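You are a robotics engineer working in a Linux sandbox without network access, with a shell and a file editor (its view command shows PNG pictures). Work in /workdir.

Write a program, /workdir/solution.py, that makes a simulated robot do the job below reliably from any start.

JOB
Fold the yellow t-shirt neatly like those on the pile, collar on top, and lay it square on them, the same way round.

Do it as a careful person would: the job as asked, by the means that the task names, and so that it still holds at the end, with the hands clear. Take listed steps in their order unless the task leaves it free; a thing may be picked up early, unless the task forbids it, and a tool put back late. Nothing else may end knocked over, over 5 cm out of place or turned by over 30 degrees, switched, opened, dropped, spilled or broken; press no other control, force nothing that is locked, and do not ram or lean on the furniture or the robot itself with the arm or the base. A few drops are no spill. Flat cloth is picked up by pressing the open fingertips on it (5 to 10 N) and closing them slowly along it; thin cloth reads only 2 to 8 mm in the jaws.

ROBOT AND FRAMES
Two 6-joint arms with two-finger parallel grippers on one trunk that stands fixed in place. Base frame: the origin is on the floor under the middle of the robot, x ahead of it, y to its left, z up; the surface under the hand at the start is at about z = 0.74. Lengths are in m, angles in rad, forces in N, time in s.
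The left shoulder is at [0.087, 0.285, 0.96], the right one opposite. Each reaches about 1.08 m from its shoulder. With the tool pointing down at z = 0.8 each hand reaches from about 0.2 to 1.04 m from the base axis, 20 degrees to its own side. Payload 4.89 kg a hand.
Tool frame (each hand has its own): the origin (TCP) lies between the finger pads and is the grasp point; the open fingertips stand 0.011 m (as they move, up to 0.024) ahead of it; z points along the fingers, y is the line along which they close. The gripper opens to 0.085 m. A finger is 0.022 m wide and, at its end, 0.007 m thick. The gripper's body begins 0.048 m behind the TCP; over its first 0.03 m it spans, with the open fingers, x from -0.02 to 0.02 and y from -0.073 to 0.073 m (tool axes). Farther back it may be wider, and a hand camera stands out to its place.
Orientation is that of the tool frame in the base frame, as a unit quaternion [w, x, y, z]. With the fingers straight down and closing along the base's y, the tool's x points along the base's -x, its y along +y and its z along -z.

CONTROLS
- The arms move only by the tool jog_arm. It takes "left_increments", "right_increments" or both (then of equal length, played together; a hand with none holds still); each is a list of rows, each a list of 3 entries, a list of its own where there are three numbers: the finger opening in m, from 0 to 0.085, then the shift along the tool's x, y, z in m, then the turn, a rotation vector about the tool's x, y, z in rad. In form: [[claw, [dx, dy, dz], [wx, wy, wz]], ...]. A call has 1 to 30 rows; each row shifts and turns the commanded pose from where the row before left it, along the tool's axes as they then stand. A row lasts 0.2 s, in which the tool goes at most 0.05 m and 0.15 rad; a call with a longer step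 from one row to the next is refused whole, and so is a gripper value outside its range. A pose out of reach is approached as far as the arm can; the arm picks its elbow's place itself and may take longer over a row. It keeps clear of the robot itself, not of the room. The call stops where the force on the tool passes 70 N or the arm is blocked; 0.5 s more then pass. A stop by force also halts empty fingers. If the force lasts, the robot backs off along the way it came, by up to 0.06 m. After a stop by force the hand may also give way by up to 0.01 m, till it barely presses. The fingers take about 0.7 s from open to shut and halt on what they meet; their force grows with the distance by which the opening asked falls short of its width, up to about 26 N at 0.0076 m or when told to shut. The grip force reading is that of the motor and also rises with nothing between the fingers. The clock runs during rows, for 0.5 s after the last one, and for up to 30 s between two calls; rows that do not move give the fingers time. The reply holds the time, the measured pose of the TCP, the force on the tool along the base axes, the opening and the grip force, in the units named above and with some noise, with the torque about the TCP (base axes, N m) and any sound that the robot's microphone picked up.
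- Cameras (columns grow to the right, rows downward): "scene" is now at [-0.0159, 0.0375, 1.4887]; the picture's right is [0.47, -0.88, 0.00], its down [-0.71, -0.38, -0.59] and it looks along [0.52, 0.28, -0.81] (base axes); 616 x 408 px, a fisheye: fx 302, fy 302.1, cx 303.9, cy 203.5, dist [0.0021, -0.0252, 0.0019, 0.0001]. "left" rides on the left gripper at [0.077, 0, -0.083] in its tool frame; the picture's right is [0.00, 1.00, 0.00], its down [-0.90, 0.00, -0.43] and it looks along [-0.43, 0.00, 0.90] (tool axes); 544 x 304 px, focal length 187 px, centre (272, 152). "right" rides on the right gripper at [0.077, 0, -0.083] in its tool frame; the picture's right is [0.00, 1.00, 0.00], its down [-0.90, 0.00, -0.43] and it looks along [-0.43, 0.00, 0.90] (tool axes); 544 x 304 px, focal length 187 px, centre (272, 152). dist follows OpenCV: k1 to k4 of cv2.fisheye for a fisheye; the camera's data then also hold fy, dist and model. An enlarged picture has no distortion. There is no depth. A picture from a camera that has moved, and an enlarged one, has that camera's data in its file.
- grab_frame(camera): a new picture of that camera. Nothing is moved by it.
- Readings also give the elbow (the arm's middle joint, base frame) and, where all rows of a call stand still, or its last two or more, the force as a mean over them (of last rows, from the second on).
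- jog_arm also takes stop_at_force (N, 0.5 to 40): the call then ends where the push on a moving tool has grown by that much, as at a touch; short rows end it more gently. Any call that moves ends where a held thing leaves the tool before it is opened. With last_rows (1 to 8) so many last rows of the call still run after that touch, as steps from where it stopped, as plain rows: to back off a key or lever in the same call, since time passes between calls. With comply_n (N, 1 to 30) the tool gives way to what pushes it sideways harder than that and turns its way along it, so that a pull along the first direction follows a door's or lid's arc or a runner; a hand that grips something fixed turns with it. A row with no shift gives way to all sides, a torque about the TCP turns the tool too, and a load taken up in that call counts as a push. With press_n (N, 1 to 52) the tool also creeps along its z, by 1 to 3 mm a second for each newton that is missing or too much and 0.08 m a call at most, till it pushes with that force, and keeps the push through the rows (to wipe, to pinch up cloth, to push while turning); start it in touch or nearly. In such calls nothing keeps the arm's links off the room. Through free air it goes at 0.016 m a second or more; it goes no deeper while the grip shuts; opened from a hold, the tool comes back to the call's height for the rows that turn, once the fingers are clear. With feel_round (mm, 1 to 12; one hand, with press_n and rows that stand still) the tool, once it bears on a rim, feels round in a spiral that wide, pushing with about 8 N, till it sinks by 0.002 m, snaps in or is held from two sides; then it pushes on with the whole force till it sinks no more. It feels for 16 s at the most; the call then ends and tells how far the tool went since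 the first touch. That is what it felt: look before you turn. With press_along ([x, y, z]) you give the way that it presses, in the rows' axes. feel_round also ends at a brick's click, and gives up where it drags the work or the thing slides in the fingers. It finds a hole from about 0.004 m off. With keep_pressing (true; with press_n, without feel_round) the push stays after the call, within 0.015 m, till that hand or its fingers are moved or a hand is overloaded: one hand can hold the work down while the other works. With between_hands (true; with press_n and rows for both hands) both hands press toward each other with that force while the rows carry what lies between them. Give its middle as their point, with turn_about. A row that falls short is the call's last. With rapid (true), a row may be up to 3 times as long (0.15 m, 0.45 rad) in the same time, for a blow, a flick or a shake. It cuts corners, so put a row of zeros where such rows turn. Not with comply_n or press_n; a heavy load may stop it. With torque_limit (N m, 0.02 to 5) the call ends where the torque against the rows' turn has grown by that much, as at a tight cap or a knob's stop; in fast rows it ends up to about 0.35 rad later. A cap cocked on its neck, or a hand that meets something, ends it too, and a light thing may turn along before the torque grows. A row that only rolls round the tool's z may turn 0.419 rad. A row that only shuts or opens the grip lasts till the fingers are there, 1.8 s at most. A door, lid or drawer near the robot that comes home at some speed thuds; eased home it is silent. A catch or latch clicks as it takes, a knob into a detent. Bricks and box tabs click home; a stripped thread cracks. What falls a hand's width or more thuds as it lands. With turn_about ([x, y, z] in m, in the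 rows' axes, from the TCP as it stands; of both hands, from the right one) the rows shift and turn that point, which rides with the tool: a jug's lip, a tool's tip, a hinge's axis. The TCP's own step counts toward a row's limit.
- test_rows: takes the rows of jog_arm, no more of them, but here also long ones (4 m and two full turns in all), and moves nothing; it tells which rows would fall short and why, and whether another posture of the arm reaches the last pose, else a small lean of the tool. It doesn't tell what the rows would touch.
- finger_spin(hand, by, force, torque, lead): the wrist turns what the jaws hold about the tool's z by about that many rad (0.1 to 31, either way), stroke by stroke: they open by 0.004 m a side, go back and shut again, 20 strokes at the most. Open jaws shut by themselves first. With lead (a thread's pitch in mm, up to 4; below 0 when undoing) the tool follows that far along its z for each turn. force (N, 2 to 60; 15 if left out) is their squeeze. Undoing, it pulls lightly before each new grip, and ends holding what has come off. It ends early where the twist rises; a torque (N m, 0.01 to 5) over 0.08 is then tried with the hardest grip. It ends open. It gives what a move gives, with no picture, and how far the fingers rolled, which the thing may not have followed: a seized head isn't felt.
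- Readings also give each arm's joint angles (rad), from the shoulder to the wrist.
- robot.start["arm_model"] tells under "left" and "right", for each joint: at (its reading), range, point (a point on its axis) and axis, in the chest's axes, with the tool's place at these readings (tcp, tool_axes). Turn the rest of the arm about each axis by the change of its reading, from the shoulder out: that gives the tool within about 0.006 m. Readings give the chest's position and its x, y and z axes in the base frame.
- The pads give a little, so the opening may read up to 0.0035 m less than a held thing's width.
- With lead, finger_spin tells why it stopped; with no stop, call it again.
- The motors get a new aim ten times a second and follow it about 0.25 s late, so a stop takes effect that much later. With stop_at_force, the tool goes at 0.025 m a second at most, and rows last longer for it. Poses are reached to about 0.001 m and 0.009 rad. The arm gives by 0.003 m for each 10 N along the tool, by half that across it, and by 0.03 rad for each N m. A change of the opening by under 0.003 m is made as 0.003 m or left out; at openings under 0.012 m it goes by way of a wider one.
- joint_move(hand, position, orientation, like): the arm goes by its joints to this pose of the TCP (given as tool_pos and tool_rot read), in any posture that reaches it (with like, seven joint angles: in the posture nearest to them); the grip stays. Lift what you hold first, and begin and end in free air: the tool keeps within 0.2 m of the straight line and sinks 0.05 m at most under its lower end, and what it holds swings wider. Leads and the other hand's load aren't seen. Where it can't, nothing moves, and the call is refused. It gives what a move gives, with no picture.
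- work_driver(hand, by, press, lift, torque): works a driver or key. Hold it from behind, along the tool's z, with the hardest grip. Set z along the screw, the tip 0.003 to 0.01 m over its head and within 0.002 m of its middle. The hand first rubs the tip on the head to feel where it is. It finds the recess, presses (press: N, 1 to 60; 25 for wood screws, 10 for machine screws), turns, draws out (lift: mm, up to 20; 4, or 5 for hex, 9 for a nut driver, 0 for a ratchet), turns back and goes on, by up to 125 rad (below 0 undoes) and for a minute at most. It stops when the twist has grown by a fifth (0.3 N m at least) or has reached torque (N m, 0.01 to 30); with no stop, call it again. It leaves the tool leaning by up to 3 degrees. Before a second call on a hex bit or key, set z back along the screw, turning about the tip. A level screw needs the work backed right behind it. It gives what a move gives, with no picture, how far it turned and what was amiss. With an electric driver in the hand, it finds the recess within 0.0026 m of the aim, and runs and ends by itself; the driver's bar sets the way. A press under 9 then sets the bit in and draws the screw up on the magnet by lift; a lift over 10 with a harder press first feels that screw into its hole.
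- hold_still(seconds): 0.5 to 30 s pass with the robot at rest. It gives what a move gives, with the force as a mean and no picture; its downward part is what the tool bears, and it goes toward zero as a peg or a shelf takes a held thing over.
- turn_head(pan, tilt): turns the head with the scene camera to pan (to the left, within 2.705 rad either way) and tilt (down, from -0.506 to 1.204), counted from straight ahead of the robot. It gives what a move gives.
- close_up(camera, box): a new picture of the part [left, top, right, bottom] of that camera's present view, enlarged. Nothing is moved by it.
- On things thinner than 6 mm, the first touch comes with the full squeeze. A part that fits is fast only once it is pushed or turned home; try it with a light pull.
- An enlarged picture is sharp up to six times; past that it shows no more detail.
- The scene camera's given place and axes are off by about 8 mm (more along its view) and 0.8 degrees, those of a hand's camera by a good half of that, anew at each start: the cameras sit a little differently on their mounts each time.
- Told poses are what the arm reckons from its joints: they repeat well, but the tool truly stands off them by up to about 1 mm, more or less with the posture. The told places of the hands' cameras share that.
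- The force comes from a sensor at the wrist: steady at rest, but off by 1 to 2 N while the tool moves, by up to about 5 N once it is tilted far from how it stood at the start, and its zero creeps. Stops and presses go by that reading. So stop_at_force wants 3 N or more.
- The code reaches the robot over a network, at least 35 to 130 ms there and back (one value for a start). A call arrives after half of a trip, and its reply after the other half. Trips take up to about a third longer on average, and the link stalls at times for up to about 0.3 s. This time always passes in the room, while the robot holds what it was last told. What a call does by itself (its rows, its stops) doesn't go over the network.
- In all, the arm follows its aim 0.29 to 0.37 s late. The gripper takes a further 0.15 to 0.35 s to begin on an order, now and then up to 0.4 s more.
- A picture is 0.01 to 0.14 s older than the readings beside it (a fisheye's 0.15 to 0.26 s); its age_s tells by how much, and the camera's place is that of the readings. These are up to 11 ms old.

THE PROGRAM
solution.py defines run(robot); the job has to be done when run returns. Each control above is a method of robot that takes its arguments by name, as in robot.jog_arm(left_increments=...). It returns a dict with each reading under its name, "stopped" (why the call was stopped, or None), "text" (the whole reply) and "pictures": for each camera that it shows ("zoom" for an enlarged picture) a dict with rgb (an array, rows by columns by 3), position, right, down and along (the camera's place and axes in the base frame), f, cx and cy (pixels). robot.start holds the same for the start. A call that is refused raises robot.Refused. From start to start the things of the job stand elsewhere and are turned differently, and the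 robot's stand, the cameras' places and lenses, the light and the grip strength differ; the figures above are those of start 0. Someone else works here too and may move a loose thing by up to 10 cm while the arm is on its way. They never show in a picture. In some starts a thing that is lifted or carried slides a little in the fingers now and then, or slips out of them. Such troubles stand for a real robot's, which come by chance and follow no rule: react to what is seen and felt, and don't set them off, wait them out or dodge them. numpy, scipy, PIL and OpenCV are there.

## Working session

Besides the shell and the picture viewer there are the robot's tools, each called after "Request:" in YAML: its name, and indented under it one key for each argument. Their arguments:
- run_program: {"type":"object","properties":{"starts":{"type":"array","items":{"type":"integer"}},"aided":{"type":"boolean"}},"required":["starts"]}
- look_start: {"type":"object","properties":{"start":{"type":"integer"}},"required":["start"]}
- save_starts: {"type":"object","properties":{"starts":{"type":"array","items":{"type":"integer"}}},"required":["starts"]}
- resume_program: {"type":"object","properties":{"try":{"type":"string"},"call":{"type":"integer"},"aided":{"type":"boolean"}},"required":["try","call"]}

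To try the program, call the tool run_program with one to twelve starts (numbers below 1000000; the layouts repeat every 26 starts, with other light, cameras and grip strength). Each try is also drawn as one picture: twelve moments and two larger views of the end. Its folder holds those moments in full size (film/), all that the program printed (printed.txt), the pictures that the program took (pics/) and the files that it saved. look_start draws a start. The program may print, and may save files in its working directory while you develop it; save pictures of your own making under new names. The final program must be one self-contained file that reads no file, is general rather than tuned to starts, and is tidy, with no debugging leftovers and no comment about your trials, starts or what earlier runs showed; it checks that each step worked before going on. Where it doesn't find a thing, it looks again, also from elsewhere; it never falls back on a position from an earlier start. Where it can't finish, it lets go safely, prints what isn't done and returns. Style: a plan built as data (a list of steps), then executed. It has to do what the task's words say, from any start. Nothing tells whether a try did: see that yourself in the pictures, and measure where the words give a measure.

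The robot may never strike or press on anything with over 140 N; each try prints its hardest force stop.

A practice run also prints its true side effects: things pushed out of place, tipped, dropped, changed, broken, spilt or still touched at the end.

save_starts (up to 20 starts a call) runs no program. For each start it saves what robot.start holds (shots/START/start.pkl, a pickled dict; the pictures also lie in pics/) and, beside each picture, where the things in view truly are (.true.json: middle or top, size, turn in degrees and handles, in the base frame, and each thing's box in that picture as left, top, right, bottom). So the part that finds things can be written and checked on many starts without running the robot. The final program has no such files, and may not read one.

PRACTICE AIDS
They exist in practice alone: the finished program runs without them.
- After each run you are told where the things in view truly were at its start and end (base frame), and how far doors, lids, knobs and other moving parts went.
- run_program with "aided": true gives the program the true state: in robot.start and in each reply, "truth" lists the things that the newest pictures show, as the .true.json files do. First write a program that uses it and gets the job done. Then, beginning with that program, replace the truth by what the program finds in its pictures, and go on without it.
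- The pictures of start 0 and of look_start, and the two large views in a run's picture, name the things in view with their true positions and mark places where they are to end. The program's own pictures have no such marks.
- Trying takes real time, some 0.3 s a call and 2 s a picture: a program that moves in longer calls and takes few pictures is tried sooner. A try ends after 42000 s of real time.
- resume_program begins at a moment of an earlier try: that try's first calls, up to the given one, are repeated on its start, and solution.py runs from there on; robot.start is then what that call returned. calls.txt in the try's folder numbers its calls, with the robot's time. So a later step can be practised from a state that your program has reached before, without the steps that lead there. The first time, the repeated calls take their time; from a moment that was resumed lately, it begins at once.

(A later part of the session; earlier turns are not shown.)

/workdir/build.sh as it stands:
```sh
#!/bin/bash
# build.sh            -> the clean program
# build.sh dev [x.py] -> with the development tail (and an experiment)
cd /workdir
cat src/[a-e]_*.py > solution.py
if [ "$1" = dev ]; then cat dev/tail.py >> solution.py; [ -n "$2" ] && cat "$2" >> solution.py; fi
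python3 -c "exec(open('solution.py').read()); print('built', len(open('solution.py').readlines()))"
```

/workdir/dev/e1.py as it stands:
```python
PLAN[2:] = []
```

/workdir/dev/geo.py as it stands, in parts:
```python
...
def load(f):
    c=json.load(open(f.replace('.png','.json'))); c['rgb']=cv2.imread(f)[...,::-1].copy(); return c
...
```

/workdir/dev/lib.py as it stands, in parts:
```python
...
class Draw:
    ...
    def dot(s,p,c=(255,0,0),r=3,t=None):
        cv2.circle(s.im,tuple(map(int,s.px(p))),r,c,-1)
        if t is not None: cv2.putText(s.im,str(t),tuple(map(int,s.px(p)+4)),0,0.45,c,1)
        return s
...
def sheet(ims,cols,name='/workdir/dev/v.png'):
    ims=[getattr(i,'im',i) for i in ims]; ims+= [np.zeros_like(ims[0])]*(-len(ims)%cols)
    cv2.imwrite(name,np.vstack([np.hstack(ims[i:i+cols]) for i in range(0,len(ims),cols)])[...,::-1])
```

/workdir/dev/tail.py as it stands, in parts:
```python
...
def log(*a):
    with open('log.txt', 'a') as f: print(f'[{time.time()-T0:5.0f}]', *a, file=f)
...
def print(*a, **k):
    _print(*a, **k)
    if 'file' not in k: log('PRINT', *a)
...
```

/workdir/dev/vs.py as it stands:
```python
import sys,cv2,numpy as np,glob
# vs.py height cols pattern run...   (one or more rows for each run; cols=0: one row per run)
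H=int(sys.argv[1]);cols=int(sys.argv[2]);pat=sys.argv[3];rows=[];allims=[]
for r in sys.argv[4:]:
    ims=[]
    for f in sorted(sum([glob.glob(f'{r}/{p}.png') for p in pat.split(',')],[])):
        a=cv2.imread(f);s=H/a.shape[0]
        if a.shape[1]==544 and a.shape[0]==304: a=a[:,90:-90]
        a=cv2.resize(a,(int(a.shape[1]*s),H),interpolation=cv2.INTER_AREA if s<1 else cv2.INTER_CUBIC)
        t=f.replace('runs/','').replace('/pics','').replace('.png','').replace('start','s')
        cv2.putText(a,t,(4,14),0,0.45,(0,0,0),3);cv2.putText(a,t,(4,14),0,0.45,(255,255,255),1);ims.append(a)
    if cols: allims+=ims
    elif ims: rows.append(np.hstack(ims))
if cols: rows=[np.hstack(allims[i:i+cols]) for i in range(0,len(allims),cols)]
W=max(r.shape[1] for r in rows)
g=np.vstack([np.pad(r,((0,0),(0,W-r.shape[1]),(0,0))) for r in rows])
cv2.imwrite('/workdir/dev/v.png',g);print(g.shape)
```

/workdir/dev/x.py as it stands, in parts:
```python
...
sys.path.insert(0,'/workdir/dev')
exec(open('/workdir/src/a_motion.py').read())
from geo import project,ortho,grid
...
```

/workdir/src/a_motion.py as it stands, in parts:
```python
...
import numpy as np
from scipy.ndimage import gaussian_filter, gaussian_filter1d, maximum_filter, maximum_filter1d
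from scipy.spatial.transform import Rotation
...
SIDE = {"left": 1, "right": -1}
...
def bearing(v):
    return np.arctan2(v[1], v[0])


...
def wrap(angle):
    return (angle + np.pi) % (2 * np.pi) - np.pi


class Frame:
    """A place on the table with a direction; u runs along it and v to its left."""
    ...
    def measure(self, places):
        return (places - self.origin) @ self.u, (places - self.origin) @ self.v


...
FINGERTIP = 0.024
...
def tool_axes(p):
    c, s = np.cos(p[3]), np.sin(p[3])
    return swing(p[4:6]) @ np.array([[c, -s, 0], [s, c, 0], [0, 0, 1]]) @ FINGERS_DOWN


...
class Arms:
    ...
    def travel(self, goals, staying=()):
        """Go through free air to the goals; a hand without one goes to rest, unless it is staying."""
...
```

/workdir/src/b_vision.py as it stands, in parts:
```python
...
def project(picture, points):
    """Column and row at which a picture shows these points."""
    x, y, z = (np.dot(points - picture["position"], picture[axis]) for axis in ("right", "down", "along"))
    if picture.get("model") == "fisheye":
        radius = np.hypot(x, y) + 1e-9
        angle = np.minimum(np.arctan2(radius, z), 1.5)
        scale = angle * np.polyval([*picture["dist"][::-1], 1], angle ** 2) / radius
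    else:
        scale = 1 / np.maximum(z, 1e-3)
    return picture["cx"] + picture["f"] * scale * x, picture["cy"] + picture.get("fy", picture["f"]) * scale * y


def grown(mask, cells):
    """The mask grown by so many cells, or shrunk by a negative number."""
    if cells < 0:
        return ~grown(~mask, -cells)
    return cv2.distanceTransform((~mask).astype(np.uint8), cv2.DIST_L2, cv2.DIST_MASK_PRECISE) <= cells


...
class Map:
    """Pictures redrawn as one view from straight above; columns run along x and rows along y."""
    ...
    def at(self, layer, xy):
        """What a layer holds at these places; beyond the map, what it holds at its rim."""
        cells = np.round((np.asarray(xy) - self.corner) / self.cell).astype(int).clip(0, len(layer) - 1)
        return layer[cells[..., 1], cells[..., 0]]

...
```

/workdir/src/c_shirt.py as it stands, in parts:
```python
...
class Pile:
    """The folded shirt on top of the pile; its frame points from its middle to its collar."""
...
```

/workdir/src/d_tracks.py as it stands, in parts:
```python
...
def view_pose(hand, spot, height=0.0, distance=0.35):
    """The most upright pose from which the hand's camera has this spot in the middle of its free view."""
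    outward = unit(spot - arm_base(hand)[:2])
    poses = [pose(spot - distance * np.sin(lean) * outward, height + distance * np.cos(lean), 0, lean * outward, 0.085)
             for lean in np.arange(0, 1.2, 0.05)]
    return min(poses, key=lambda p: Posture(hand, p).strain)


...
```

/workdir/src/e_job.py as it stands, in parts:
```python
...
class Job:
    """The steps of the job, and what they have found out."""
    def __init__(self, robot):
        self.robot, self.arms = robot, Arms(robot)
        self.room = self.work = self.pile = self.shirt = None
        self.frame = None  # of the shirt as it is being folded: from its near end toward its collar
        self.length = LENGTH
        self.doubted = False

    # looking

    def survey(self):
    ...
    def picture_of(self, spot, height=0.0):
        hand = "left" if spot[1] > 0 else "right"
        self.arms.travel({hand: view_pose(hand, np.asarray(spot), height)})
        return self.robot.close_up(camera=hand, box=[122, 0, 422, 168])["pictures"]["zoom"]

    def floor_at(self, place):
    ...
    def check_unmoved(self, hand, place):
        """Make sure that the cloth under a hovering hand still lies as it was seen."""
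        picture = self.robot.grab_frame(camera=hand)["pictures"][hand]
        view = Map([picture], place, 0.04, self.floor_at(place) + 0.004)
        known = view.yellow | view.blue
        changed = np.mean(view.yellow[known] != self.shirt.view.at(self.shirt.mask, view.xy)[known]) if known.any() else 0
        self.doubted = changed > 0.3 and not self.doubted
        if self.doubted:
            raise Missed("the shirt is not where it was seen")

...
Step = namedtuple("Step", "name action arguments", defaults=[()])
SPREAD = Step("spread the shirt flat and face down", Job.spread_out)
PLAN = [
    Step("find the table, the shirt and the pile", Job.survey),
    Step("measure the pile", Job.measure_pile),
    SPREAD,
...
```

```bash
cd /workdir && for s in 0 1 2 3 7 8 10 12 14 16 19 21; do echo -n "$s "; grep PILE runs/017_start$s/log.txt | cut -c1-90; done; python3 dev/vs.py 400 4 'v*' runs/017_start{0,1,2,3,7,8,10,12,14,16,19,21}
```

```text
0 [   28] PILE [ 0.694 -0.516] [1.    0.027] 0.216 0.179 0.058 [0.727 0.111] {'folded red t-
1 [   23] PILE [ 0.435 -0.665] [1.    0.025] 0.215 0.178 0.046 [0.759 0.092] {'folded red t-
2 [   18] PILE [ 1.133 -0.652] [0.666 0.746] 0.219 0.179 0.042 [0.858 0.097] {'folded red t-
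3 [   23] PILE [ 0.545 -0.66 ] [1.    0.028] 0.217 0.179 0.038 [0.694 0.104] {'folded red t-
7 [   26] PILE [ 0.69  -0.318] [0.999 0.037] 0.214 0.176 0.054 [0.877 0.131] {'folded red t-
8 [   19] PILE [ 1.135 -0.52 ] [0.672 0.741] 0.218 0.179 0.042 [0.681 0.093] {'folded red t-
10 [   22] PILE [ 1.133 -0.587] [0.667 0.745] 0.217 0.178 0.046 [0.756 0.112] {'folded red t-
12 [   23] PILE [ 0.691 -0.92 ] [0.998 0.062] 0.215 0.176 0.046 [0.789 0.097] {'folded red t-
14 [   21] PILE [0.801 0.717] [-0.999 -0.045] 0.216 0.178 0.042 [0.083 0.855] {'folded red t-
16 [   19] PILE [0.8   0.614] [-0.999 -0.032] 0.216 0.179 0.054 [0.113 0.829] {'folded red t-
19 [   20] PILE [ 1.146 -0.444] [0.657 0.754] 0.218 0.178 0.026 [0.518 0.088] {'folded red t-
21 [   19] PILE [0.704 0.712] [-1.   -0.03] 0.216 0.178 0.042 [0.118 0.839] {'folded red t-sh
(1200, 1600, 3)
```

View /workdir/dev/v.png

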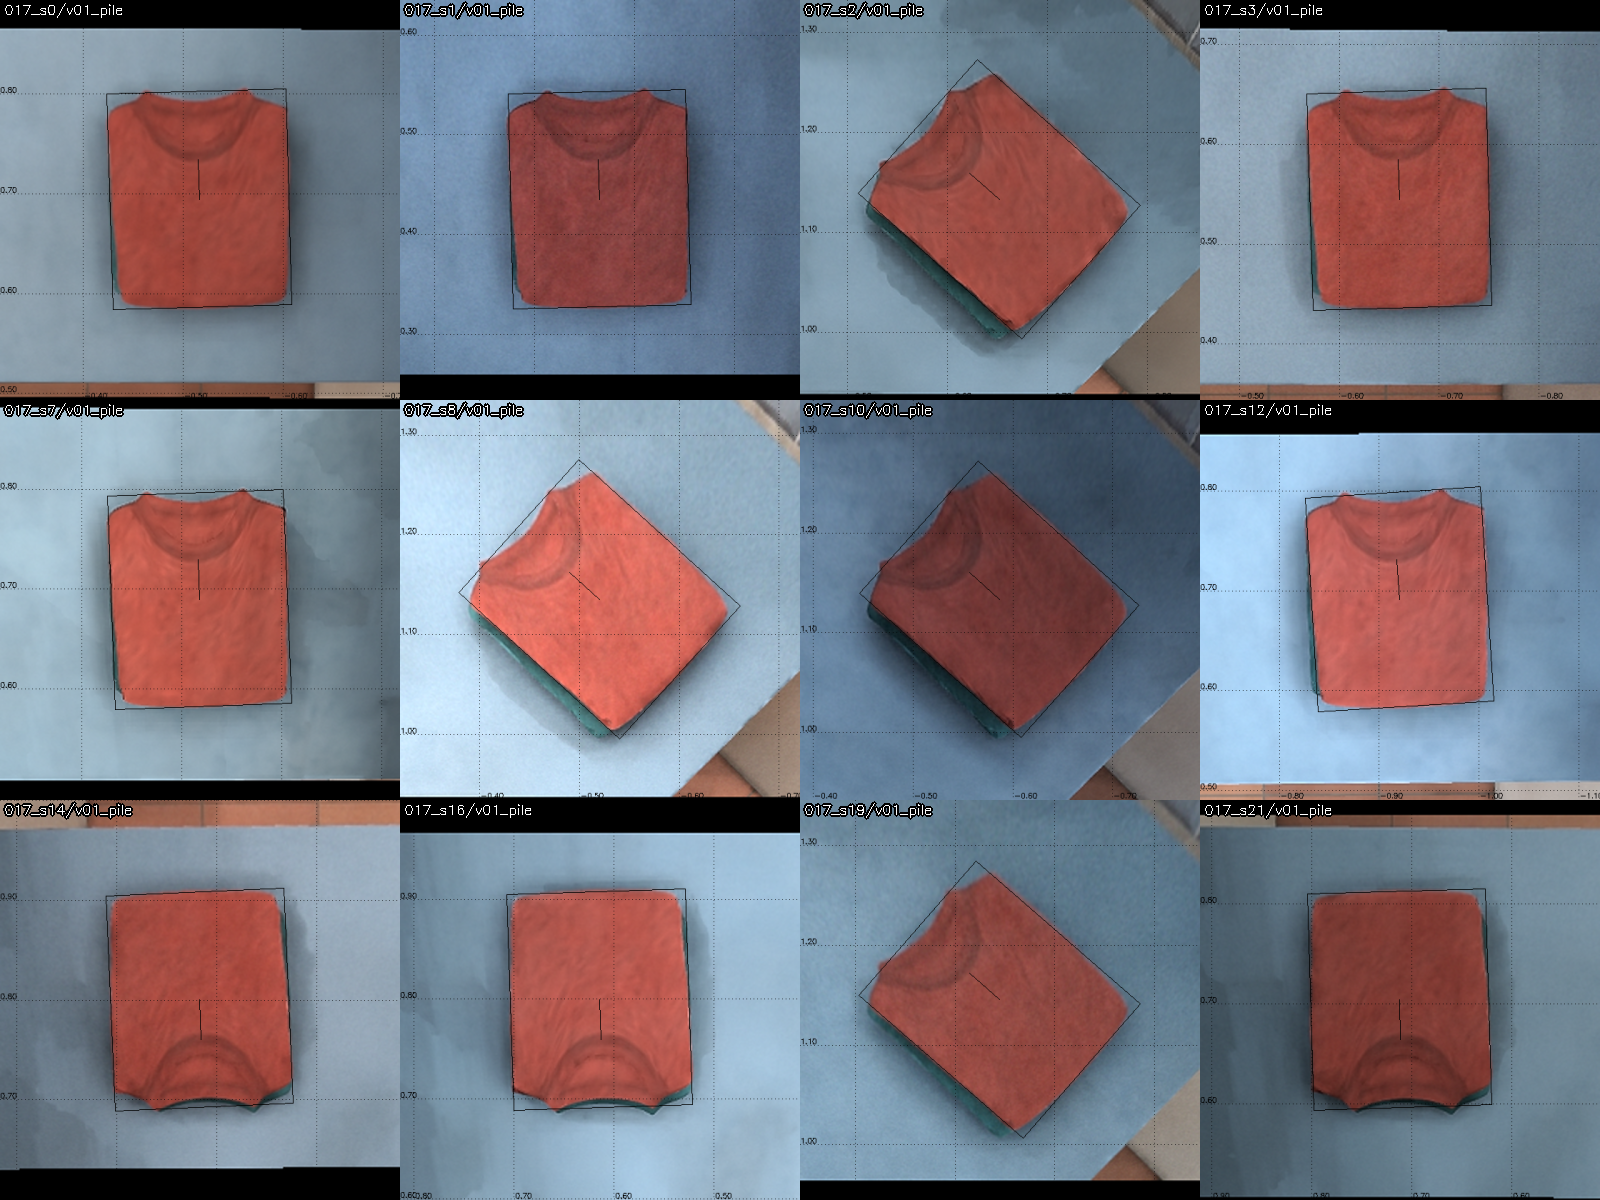

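```bash
cd /workdir && for s in 0 1 2 3 7 8 10 12 14 16 19 21; do python3 - <<EOF
import json
c=json.load(open('runs/017_start$s/pics/000_right.json'));d=json.load(open('runs/017_start$s/pics/000_left.json')); print($s,c['f'],c['cx'],c['cy'],d['f'],c['position'],c['along'],c['right'])
EOF
done; grep PILE runs/017_start3/log.txt; python3 - <<'EOF'
import cv2,numpy as np
ims=[cv2.imread(f'/workdir/runs/017_start{s}/pics/000_right.png') for s in (0,1,2,3,7,8,10,12,19)]
cv2.imwrite('/workdir/dev/v.png',np.vstack([np.hstack(ims[i:i+3]) for i in (0,3,6)]))
EOF
```

```text
0 186.9 272.0 152.0 186.9 [0.5119, -0.1012, 1.114] [0.4298, -0.0014, -0.9029] [0.0001, 1.0, -0.0015]
1 186.9 272.0 152.0 186.9 [0.6, -0.3594, 1.1358] [0.4317, -0.0012, -0.902] [-0.0011, 1.0, -0.0019]
2 186.9 272.0 152.0 186.9 [0.4063, -0.4014, 1.1822] [0.4321, 0.0001, -0.9018] [0.0017, 1.0, 0.0009]
3 186.9 272.0 152.0 186.9 [0.4897, -0.2439, 1.1929] [0.431, -0.0005, -0.9023] [0.0018, 1.0, 0.0002]
7 186.9 272.0 152.0 186.9 [0.4839, -0.0081, 1.1145] [0.4314, -0.0002, -0.9022] [0.0003, 1.0, -0.0001]
8 186.9 272.0 152.0 186.9 [0.5977, -0.3624, 1.1725] [0.4294, 0.0005, -0.9031] [0.0006, 1.0, 0.0008]
10 186.9 272.0 152.0 186.9 [0.5846, -0.3809, 1.1598] [0.4302, 0.0018, -0.9028] [-0.0002, 1.0, 0.0018]
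12 186.9 272.0 152.0 186.9 [0.4517, -0.4369, 1.1542] [0.4303, 0.0001, -0.9026] [-0.0051, 1.0, -0.0023]
14 186.9 272.0 152.0 186.9 [0.4941, -0.235, 1.1901] [0.4294, 0.0003, -0.9032] [-0.0021, 1.0, -0.0007]
16 186.9 272.0 152.0 186.9 [0.4985, -0.2616, 1.136] [0.4301, -0.0014, -0.9028] [0.0003, 1.0, -0.0014]
19 186.9 272.0 152.0 186.9 [0.4431, -0.2084, 1.118] [0.4302, 0.0011, -0.9028] [-0.0004, 1.0, 0.001]
21 186.9 272.0 152.0 186.9 [0.4586, -0.1687, 1.1787] [0.4303, -0.002, -0.9027] [0.0029, 1.0, -0.0008]
[   23] PILE [ 0.545 -0.66 ] [1.    0.028] 0.217 0.179 0.038 [0.694 0.104] {'folded red t-shirt': {'name': 'folded red t-shirt', 'centre': [0.545, -0.665, 0.771], 'size': [0.189, 0.229, 0.021], 'yaw': -89.0, 'tilt': 0, 'foot_top_z': [0.761, 0.782]}, 'folded teal t-shirt': {'name': 'folded teal t-shirt', 'centre': [0.555, -0.661, 0.75], 'size': [0.189, 0.229, 0.021], 'yaw': -91.0, 'tilt': 0, 'foot_top_z': [0.738, 0.762]}}
```

View /workdir/dev/v.png

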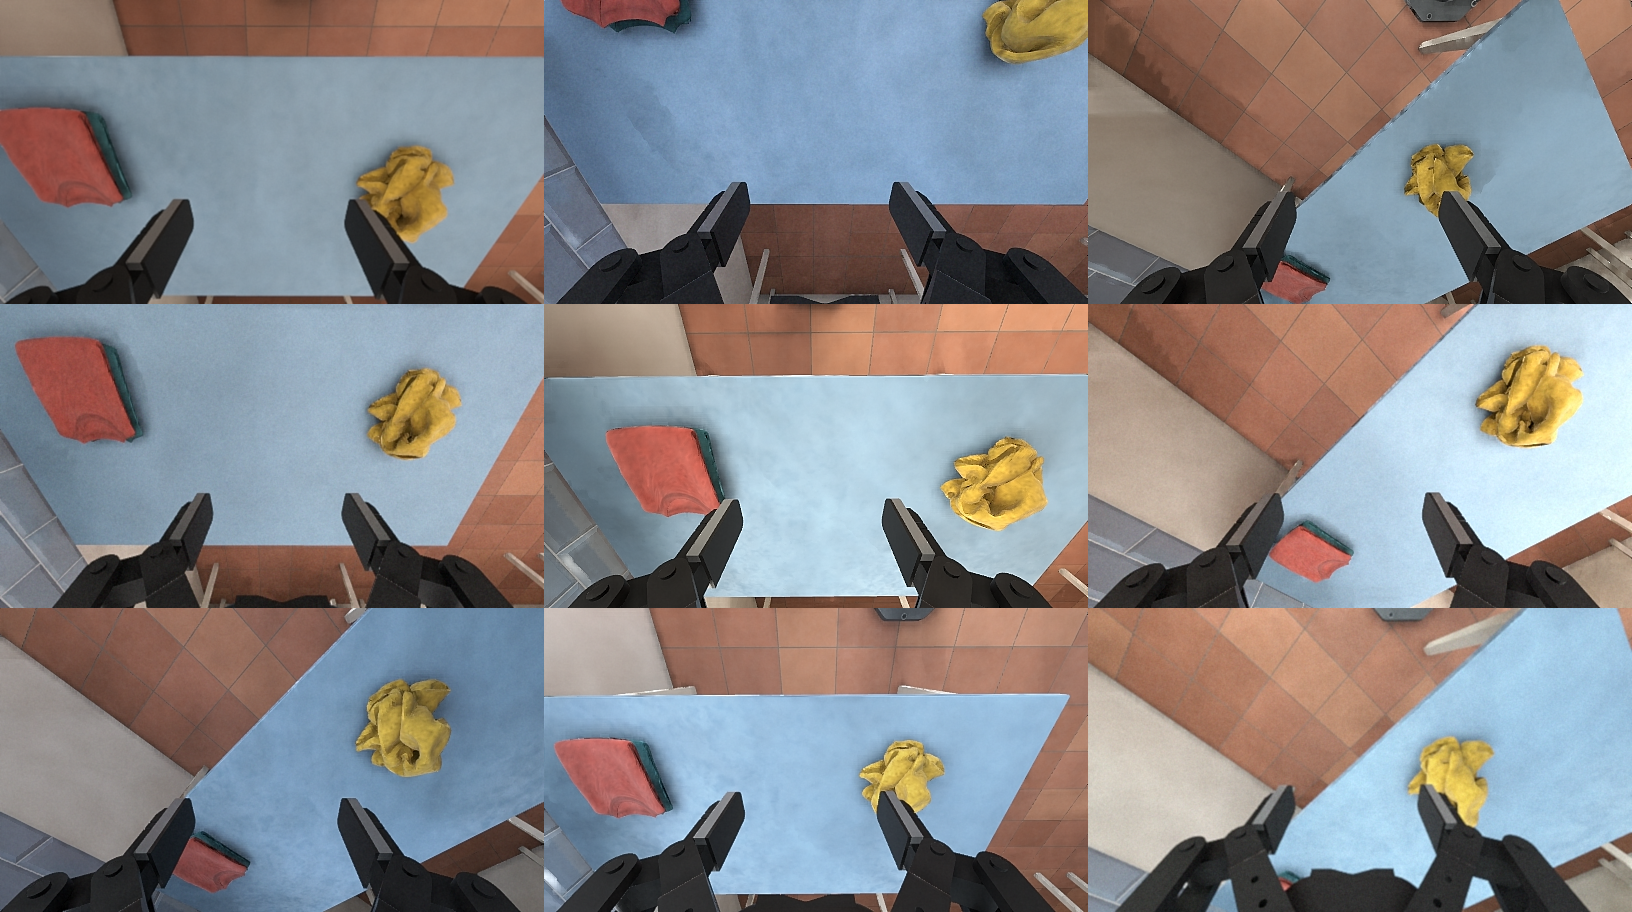

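```bash
cd /workdir && python3 - <<'EOF'
p='/workdir/src/b_vision.py'; s=open(p).read()
s=s.replace('''def grown(mask, cells):''','''def mount_error(picture, tcp, axes, opening):
    """How far a hand's camera sits from its told place, in tool axes, as its view of the dark finger pads tells."""
    shade = np.log(cv2.GaussianBlur(picture["rgb"].astype(np.float32).sum(2), (0, 0), 0.6) + 30)
    steps = np.linspace(-1, 1, 7)
    rim = np.vstack([[[0.008 * s, 0.011, 0, 1], [0.011, 0.011 * s - 0.004, 1, 0], [-0.011, 0.011 * s - 0.004, -1, 0]]
                     for s in steps])
    inside, outside = (np.vstack([np.insert(rim[:, :2] + margin * rim[:, 2:], 1, side * opening / 2, axis=1)
                                  for side in (1, -1)]) for margin in (-0.0015, 0.0015))
    best = np.zeros(3)
    for step, count in ((0.0015, 16), (0.0003, 5)):
        shifts = best + step * np.array(list(itertools.product(range(-count, count + 1), repeat=3)))
        darker, lighter = (map_coordinates(shade, project(picture, tcp + (points - shifts[:, None]) @ axes.T)[::-1], order=1)
                           for points in (inside, outside))
        contrast = np.minimum(lighter - darker, 1).mean(1)
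        best = shifts[np.argmax(contrast)]
    return best, contrast.max()


def grown(mask, cells):''')
open(p,'w').write(s)
p='/workdir/src/a_motion.py'; s=open(p).read()
s=s.replace("gaussian_filter1d, maximum_filter,","gaussian_filter1d, map_coordinates, maximum_filter,")
open(p,'w').write(s)
EOF
cat > dev/t7.py <<'EOF'
exec(open('/workdir/dev/lib.py').read())
import pickle,time
def tool_of(p):
    y=np.array(p['right']); a=np.array(p['along']); d=np.array(p['down']); s,c=0.43,0.9028
    x=-s*a-c*d; z=c*a-s*d; A=np.column_stack([x,y,z]); return np.array(p['position'])-A@[0.077,0,-0.083],A
E=[];ims=[]
for f in sorted(glob.glob('shots/*/start.pkl')):
    st=pickle.load(open(f,'rb'))
    for h in SIDE:
        p=st['pictures'][h]; w,x,y,z=st[h+'_tool_rot']; A=Rotation.from_quat([x,y,z,w]).as_matrix()
        t=time.time(); e,c=mount_error(p,np.array(st[h+'_tool_pos']),A,st[h+'_grip_width']); E.append(e); print(f,h,e*1000,round(c,2),round(time.time()-t,2))
        im=cv2.resize(p['rgb'][165:255,170:374],None,fx=2,fy=2,interpolation=cv2.INTER_CUBIC).copy()
        for s in(1,-1):
            P=np.array([[0.011,s*.0425,-0.02],[0.011,s*.0425,0.011],[-0.011,s*.0425,0.011],[-0.011,s*.0425,-0.02]])
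            u=np.stack(project(p,st[h+'_tool_pos']+(P-e)@A.T),-1); cv2.polylines(im,[((u-[170,165]+0.25)*2*8).astype(np.int32)],False,(0,255,0),1,shift=3)
        ims.append(im)
print(np.mean(E,0)*1000,np.std(E,0)*1000); sheet(ims[:24],4)
EOF
python3 dev/t7.py
```

```text
shots/0/start.pkl left [-2.7  3.6  3. ] 0.72 0.35
shots/0/start.pkl right [-3.9  1.8 16.2] 0.92 0.31
shots/1/start.pkl left [-1.5  0.   3.6] 0.79 0.29
shots/1/start.pkl right [-8.1 -2.7  4.8] 0.77 0.3
shots/10/start.pkl left [-6.   0.9  0.3] 0.79 0.3
shots/10/start.pkl right [-4.2  3.6  9.3] 0.9 0.3
shots/11/start.pkl left [ 1.5  1.5 -6.3] 0.72 0.29
shots/11/start.pkl right [ 0.3 -0.3  2.4] 0.8 0.33
shots/12/start.pkl left [ 3.  -3.   2.4] 0.73 0.29
shots/12/start.pkl right [-4.2  4.2  0. ] 0.86 0.29
shots/13/start.pkl left [ 2.7  1.2 -2.1] 0.66 0.29
shots/13/start.pkl right [ 1.8 -4.8 -1.2] 0.72 0.29
shots/14/start.pkl left [-5.1 -2.1 -1.2] 0.71 0.29
shots/14/start.pkl right [-3.   3.3  6.9] 0.81 0.28
shots/15/start.pkl left [ 0.9  0.6 -4.5] 0.77 0.29
shots/15/start.pkl right [-4.2 -2.1  1.2] 0.77 0.29
shots/16/start.pkl left [-3.9 -1.8 14.4] 0.82 0.29
shots/16/start.pkl right [-0.6  4.5 -7.2] 0.8 0.29
shots/17/start.pkl left [ 3.9 -2.4  1.5] 0.76 0.29
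shots/17/start.pkl right [  2.4   3.6 -10.5] 0.76 0.29
shots/18/start.pkl left [ 0.3 -1.2 -0.9] 0.72 0.29
shots/18/start.pkl right [-0.3  4.8 -1.5] 0.73 0.31
shots/19/start.pkl left [-3.   0.3  0. ] 0.74 0.28
shots/19/start.pkl right [-1.5  1.8 -9. ] 0.64 0.29
shots/2/start.pkl left [-4.8 -2.1  1.2] 0.84 0.29
shots/2/start.pkl right [-3.3 -4.2  9. ] 0.7 0.29
shots/20/start.pkl left [-0.9 -1.5 -4.5] 0.73 0.29
shots/20/start.pkl right [-5.7 -1.8  1.5] 0.83 0.3
shots/21/start.pkl left [-0.9  2.1  0. ] 0.73 0.29
shots/21/start.pkl right [ 2.7  2.1 -8.1] 0.76 0.29
shots/22/start.pkl left [-4.2 -1.2  0.9] 0.75 0.28
shots/22/start.pkl right [0.9 2.4 1.8] 0.77 0.29
shots/23/start.pkl left [ 3.  -2.1  0. ] 0.71 0.29
shots/23/start.pkl right [ 2.7 -0.6  0.3] 0.71 0.29
shots/24/start.pkl left [-0.3  5.7  3. ] 0.7 0.28
shots/24/start.pkl right [ 1.2 -2.7  1.8] 0.74 0.32
shots/25/start.pkl left [ 0.6 -3.3 -4.5] 0.71 0.29
shots/25/start.pkl right [-2.7  0.6 -0.6] 0.73 0.28
shots/3/start.pkl left [1.2 5.4 3. ] 0.74 0.29
shots/3/start.pkl right [ 0.9 -3.  -0.9] 0.76 0.29
shots/4/start.pkl left [-4.8  5.4  7.2] 0.8 0.28
shots/4/start.pkl right [-3.3 -1.2 -0.9] 0.87 0.29
shots/5/start.pkl left [-2.4 -4.8  3.9] 0.64 0.28
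shots/5/start.pkl right [-0.9 -3.   2.1] 0.81 0.32
shots/6/start.pkl left [3.3 1.5 5.7] 0.74 0.29
shots/6/start.pkl right [ -1.2   0.6 -10.5] 0.74 0.29
shots/7/start.pkl left [-4.2 -1.8 -5.1] 0.75 0.3
shots/7/start.pkl right [-0.3  1.5  7.8] 0.92 0.3
shots/8/start.pkl left [ 3.3  2.4 -5.4] 0.78 0.29
shots/8/start.pkl right [-4.2  3.6  5.7] 0.66 0.29
shots/9/start.pkl left [-1.8 -1.5  3.3] 0.78 0.33
shots/9/start.pkl right [-7.8 -1.8  6.9] 0.87 0.29
[-1.333  0.231  0.888] [3.03  2.81  5.505]
```

View /workdir/dev/v.png

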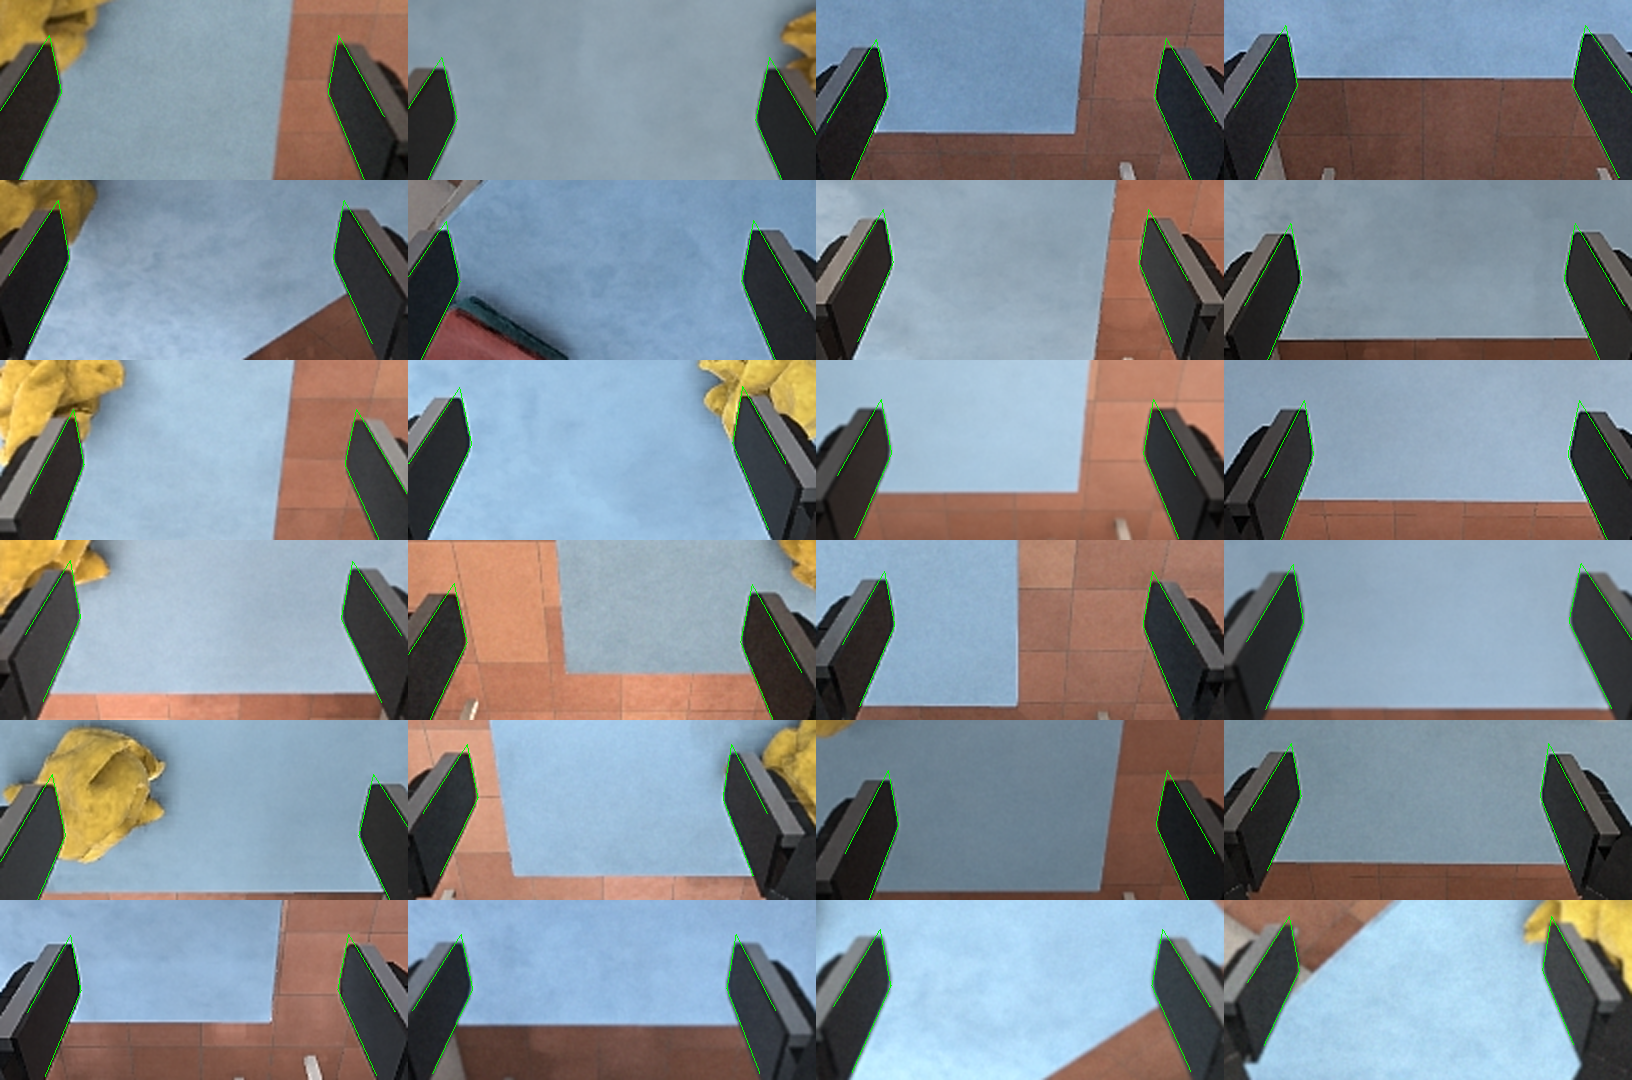

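```bash
cd /workdir && sed -i 's/\[0.011, 0.011 \* s - 0.004, 1, 0\], \[-0.011, 0.011 \* s - 0.004, -1, 0\]/[0.01, 0.011 * s - 0.004, 1, 0], [-0.01, 0.011 * s - 0.004, -1, 0]/' src/b_vision.py && cat > dev/cal.py <<'EOF'
import pickle,time,re,functools
def tool_of(p):
    y=np.array(p['right']); a=np.array(p['along']); d=np.array(p['down'])
    return a,y,d
@functools.cache
def mount(run,h):
    p=load(f'{run}/pics/000_{h}.png'); y=np.array(p['right']); a=np.array(p['along']); d=np.array(p['down']); s,c=0.43,0.9028
    A=np.column_stack([-s*a-c*d,y,c*a-s*d]); return mount_error(p,np.array(p['position'])-A@[0.077,0,-0.083],A,0.085)[0]
def fixed(p,e):
    return {**p,'position':np.array(p['position'])+TOOL(p)@e}
EOF
cat > dev/t8.py <<'EOF'
exec(open('/workdir/dev/lib.py').read()); exec(open('/workdir/dev/cal.py').read())
D=pickle.load(open('runs/017_start3/pile01.pkl','rb')); print({k:v for k,v in D['pictures'][1].items() if k!='rgb'}); print(open('runs/017_start3/log.txt').read()[:1500])
EOF
python3 dev/t8.py
```

```text
{'position': array([ 0.446, -0.624,  1.237]), 'right': array([0.007, 1.   , 0.005]), 'down': array([ 0.905, -0.008,  0.425]), 'along': array([ 0.425,  0.001, -0.905]), 'f': 338.1, 'cx': 272.0, 'cy': 275.0, 'age_s': 0.023}
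[    0] STEP find the table, the shirt and the pile call 0
[    4]   #1 t=2.4 l:[0.599 0.3   1.313] F[-0.5, 2.6, 1.3] w0.0852 r:[ 0.599 -0.3    1.313] F[-0.7, -3.4, 5.0] w0.0852 
[    7]   #3 t=4.6 l:[0.599 0.3   1.312] F[-0.4, 2.4, 1.1] w0.0852 r:[ 0.599 -0.3    1.313] F[-0.5, -3.5, 5.0] w0.0852 
[   11] STEP measure the pile call 4
[   18]   #5 t=7.5 l:[0.361 0.311 1.024] F[0.4, -0.3, 0.4] w0.0852 r:[ 0.522 -0.463  1.154] F[-0.1, 0.3, 0.7] w0.0852 
[   22]   #7 t=9.2 l:[0.361 0.311 1.024] F[-0.2, -0.5, 0.0] w0.0852 r:[ 0.523 -0.623  1.153] F[0.0, 1.0, 0.2] w0.0852 
[   23] PILE [ 0.545 -0.66 ] [1.    0.028] 0.217 0.179 0.038 [0.694 0.104] {'folded red t-shirt': {'name': 'folded red t-shirt', 'centre': [0.545, -0.665, 0.771], 'size': [0.189, 0.229, 0.021], 'yaw': -89.0, 'tilt': 0, 'foot_top_z': [0.761, 0.782]}, 'folded teal t-shirt': {'name': 'folded teal t-shirt', 'centre': [0.555, -0.661, 0.75], 'size': [0.189, 0.229, 0.021], 'yaw': -91.0, 'tilt': 0, 'foot_top_z': [0.738, 0.762]}}
[   23] PRINT Done: the folded shirt lies on the pile.
```

```bash
cd /workdir && python3 - <<'EOF'
p='/workdir/src/b_vision.py'; s=open(p).read()
a=s.index('def mount_error'); b=s.index('def grown(mask')
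s=s[:a]+'''def camera_axes(picture):
    return np.array([picture[axis] for axis in ("right", "down", "along")])


def mount_error(picture, tcp, axes, opening):
    """How far a hand's camera is from its told place, along its own axes, by where it sees the dark finger pads."""
    shade = np.log(cv2.GaussianBlur(picture["rgb"].astype(np.float32).sum(2), (0, 0), 0.6) + 30)
    rim = np.vstack([[[0.008 * s, 0.011, 0, 1], [0.01, 0.011 * s - 0.004, 1, 0], [-0.01, 0.011 * s - 0.004, -1, 0]]
                     for s in np.linspace(-1, 1, 7)])  # x and z on a pad's rim, and the way out of it

    def shade_at(margin, shifts):
        pads = [np.insert(rim[:, :2] + margin * rim[:, 2:], 1, side * opening / 2, axis=1) for side in (1, -1)]
        points = tcp + np.vstack(pads) @ axes.T - (shifts @ camera_axes(picture))[:, None]
        return map_coordinates(shade, project(picture, points)[::-1], order=1)

    best = np.zeros(3)
    for step, count in ((0.0015, 16), (0.0003, 5)):
        shifts = best + step * np.array(list(itertools.product(range(-count, count + 1), repeat=3)))
        contrast = np.minimum(shade_at(0.0015, shifts) - shade_at(-0.0015, shifts), 1).mean(1)
        best = shifts[np.argmax(contrast)]
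    return best if contrast.max() > 0.45 else None


'''+s[b:]
s=s.replace('''    x, y, z = (np.dot(points - picture["position"], picture[axis]) for axis in ("right", "down", "along"))''','''    x, y, z = np.moveaxis((points - picture["position"]) @ camera_axes(picture).T, -1, 0)''')
open(p,'w').write(s)
EOF
cat > dev/cal.py <<'EOF'
import pickle,time,re,functools
@functools.cache
def mount(run,h):
    p=load(f'{run}/pics/000_{h}.png'); y=np.array(p['right']); a=np.array(p['along']); d=np.array(p['down']); s,c=0.43,0.9028
    A=np.column_stack([-s*a-c*d,y,c*a-s*d]); return mount_error(p,np.array(p['position'])-A@[0.077,0,-0.083],A,0.085)
def fixed(p,e):
    return {**p,'position':np.array(p['position'])+e@camera_axes(p)}
EOF
cat > dev/t8.py <<'EOF'
exec(open('/workdir/dev/lib.py').read()); exec(open('/workdir/dev/cal.py').read())
R=[]
for s in (0,1,2,3,7,8,10,12,14,16,19,21):
    run=f'runs/017_start{s}'; D=pickle.load(open(run+'/pile01.pkl','rb')); t=D['truth']['folded red t-shirt']
    h='left' if D['near'][1]>0 else 'right'; e=mount(run,h); o=[]
    for k in (0,1):
        P=Pile([fixed(p,k*e) for p in D['pictures']],D['near']); err=np.array(Frame(t['centre'][:2],P.frame.u).measure(P.frame.origin))
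        o+=[*err*1000,P.top*1000,P.length*1000,P.width*1000,np.degrees(wrap(bearing(P.frame.u)-np.radians(t['yaw']+90)))]
    R.append(o); print(s,e*1000,np.round(o,1))
print(np.mean(R,0),np.std(R,0))
EOF
python3 dev/t8.py
```

```text
0 [ 1.8 -2.4 16.5] [ -0.7  -1.1  58.  215.9 179.2   0.6   4.    0.   42.  216.  179.1   0.8]
1 [-1.8  6.6  8.1] [ -9.6   0.5  46.  215.2 177.8   0.4  -0.5  -1.5  42.  214.9 177.8   0.5]
2 [ 0.   3.  19.5] [ -4.8   2.4  42.  219.  179.1   2.2   6.  -12.4  30.  219.5 180.2   2.3]
3 [-3.   0.6 -1.5] [ -0.    4.8  38.  217.2 179.3   0.6  -0.2   0.4  42.  217.  177.9   1.9]
7 [ 2.4 -3.   6. ] [ -5.4  -2.5  54.  213.8 176.3   1.1  -4.7   0.4  42.  216.5 179.    1. ]
8 [4.5 2.7 7.2] [ -9.9  -5.4  42.  218.  179.5   1.8  -1.5  -8.6  38.  218.3 180.2   1.9]
10 [-0.9  3.3 21. ] [ -8.   -0.9  46.  216.6 177.5   2.1   4.8 -18.3  30.  219.5 179.6   2.3]
12 [-1.2  5.1 14.1] [ -4.1  -6.   46.  214.9 175.9   2.6   6.6  -7.7  34.  215.1 176.6   2.2]
14 [ 2.1  7.5 11.7] [  4.3  -2.4  42.  215.5 178.3   1.6  -8.5  -4.6  34.  216.8 178.5   1.6]
16 [-2.1 -3.  13.5] [  5.4   0.5  54.  216.1 179.    0.8   2.4   3.   42.  215.8 178.6   1. ]
19 [ 2.7  6.  -7.8] [  0.1 -10.   26.  218.1 178.5   3.   -2.2  -2.5  42.  214.2 176.1   2.4]
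21 [ 2.1  0.  -1.2] [  0.6   2.6  42.  216.2 177.8   0.7   1.6   0.7  46.  214.6 176.5   0.4]
[ -2.687  -1.464  44.667 216.393 178.172   1.459   0.662  -4.256  38.667 216.511 178.331   1.517] [4.886 3.969 8.055 1.439 1.124 0.835 4.309 6.087 5.121 1.729 1.349 0.705]
```

```bash
cd /workdir && python3 - <<'EOF'
p='/workdir/src/b_vision.py'; s=open(p).read()
s=s.replace('''    rim = np.vstack([[[0.008 * s, 0.011, 0, 1], [0.01, 0.011 * s - 0.004, 1, 0], [-0.01, 0.011 * s - 0.004, -1, 0]]
                     for s in np.linspace(-1, 1, 7)])  # x and z on a pad's rim, and the way out of it
''','''    rim = np.vstack([[[0.008 * s, 0.011, 0, 1], [-0.011, 0.011 * s - 0.004, -1, 0]]
                     for s in np.linspace(-1, 1, 7)])  # x and z on a pad's rim, and the way out of it
''').replace("contrast = np.minimum(shade_at(0.0015, shifts) - shade_at(-0.0015, shifts), 1).mean(1)","contrast = np.tanh(shade_at(0.001, shifts) - shade_at(-0.001, shifts)).mean(1)").replace("contrast.max() > 0.45","contrast.max() > 0.35")
open(p,'w').write(s)
EOF
python3 dev/t8.py; cat > dev/t7.py <<'EOF'
exec(open('/workdir/dev/lib.py').read())
import pickle,time
E=[];ims=[]
for f in sorted(glob.glob('shots/*/start.pkl')):
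    st=pickle.load(open(f,'rb'))
    for h in SIDE:
        p=st['pictures'][h]; w,x,y,z=st[h+'_tool_rot']; A=Rotation.from_quat([x,y,z,w]).as_matrix()
        e=mount_error(p,np.array(st[h+'_tool_pos']),A,st[h+'_grip_width'])
        if e is None: print(f,h); continue
        E.append(e)
        im=cv2.resize(p['rgb'][165:255,170:374],None,fx=2,fy=2,interpolation=cv2.INTER_CUBIC).copy()
        for s in(1,-1):
            P=np.array([[0.011,s*.0425,-0.02],[0.011,s*.0425,0.011],[-0.011,s*.0425,0.011],[-0.011,s*.0425,-0.02]])
            u=np.stack(project(p,st[h+'_tool_pos']+P@A.T-e@camera_axes(p)),-1); cv2.polylines(im,[((u-[170,165]+0.25)*2*8).astype(np.int32)],False,(0,255,0),1,shift=3)
        ims.append(im)
print(np.mean(E,0)*1000,np.std(E,0)*1000,np.abs(E).max(0)); sheet(ims[24:48],4)
EOF
python3 dev/t7.py
```

```text
0 [ 1.8 -2.7 16.2] [ -0.7  -1.1  58.  215.9 179.2   0.6   3.8   0.3  42.  216.  179.2   0.6]
1 [-2.1  4.2  6.6] [ -9.6   0.5  46.  215.2 177.8   0.4  -3.3  -1.5  42.  215.3 177.7   0.6]
2 [-4.2 -0.3  9.3] [ -4.8   2.4  42.  219.  179.1   2.2  -4.7  -5.   38.  217.9 178.6   2.3]
3 [-3.3 -1.2 -2.1] [ -0.    4.8  38.  217.2 179.3   0.6  -2.6   1.3  42.  215.9 178.    0.8]
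7 [ 2.4 -3.   6.6] [ -5.4  -2.5  54.  213.8 176.3   1.1  -4.4   0.4  42.  215.9 178.9   1. ]
8 [4.5 0.6 6.3] [ -9.9  -5.4  42.  218.  179.5   1.8  -3.2  -6.7  38.  218.1 179.5   2.2]
10 [3.6 0.3 9.6] [ -8.   -0.9  46.  216.6 177.5   2.1  -1.3  -2.9  42.  215.8 176.4   2.1]
12 [3.6 2.7 0.9] [ -4.1  -6.   46.  214.9 175.9   2.6  -0.6  -1.7  42.  215.9 177.7   1. ]
14 [-2.1  4.8  0.9] [  4.3  -2.4  42.  215.5 178.3   1.6  -0.3   0.4  46.  214.7 177.2   1.1]
16 [-2.1 -2.4 14.1] [  5.4   0.5  54.  216.1 179.    0.8   1.5   2.7  42.  215.7 177.7   0.9]
19 [ 2.7  5.7 -8.1] [  0.1 -10.   26.  218.1 178.5   3.   -2.5  -2.   42.  214.2 176.    2.2]
21 [ 2.1  0.  -0.6] [  0.6   2.6  42.  216.2 177.8   0.7   0.8   0.6  42.  216.4 179.1   0.4]
[ -2.687  -1.464  44.667 216.393 178.172   1.459  -1.401  -1.181  41.667 215.976 178.005   1.262] [4.886 3.969 8.055 1.439 1.124 0.835 2.432 2.605 1.972 1.065 1.073 0.686]
[0.104 0.323 1.546] [3.08  3.082 6.136] [0.008 0.008 0.021]
```

```bash
cd /workdir && python3 - <<'EOF'
p='/workdir/src/e_job.py'; s=open(p).read()
s=s.replace('''        self.doubted = False

    # looking
''','''        self.mount = {hand: np.zeros(3) for hand in SIDE}
        self.doubted = False

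    # looking

    def sight_cameras(self):
        """Find how each hand's camera sits on its mount, over another background if need be."""
        for hand, side in SIDE.items():
            for spot in ([0.5, 0.2 * side], [0.7, 0.1 * side], None):
                p, picture = self.arms.at[hand], self.robot.grab_frame(camera=hand)["pictures"][hand]
                axes = tool_axes(p)
                error = mount_error(picture, p[:3] - FINGERTIP * axes[:, 2], axes, self.arms.width[hand])
                if error is not None:
                    self.mount[hand] = error
                    break
                if spot:
                    self.arms.travel({hand: view_pose(hand, np.array(spot))})

    def hand_picture(self, hand, box):
        picture = self.robot.close_up(camera=hand, box=box)["pictures"]["zoom"]
        return {**picture, "position": picture["position"] + self.mount[hand] @ camera_axes(picture)}
''')
s=s.replace('''        return self.robot.close_up(camera=hand, box=[122, 0, 422, 168])["pictures"]["zoom"]
''','''        return self.hand_picture(hand, [122, 0, 422, 168])
''')
s=s.replace('''        picture = self.robot.grab_frame(camera=hand)["pictures"][hand]
        view = Map([picture], place, 0.04,''','''        view = Map([self.hand_picture(hand, [122, 50, 422, 218])], place, 0.04,''')
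s=s.replace('''PLAN = [
''','''PLAN = [
    Step("sight the hands' cameras", Job.sight_cameras),
''')
open(p,'w').write(s)
EOF
echo 'PLAN[3:] = []' > dev/e1.py; ./build.sh dev dev/e1.py
```

```text
built 1196
```

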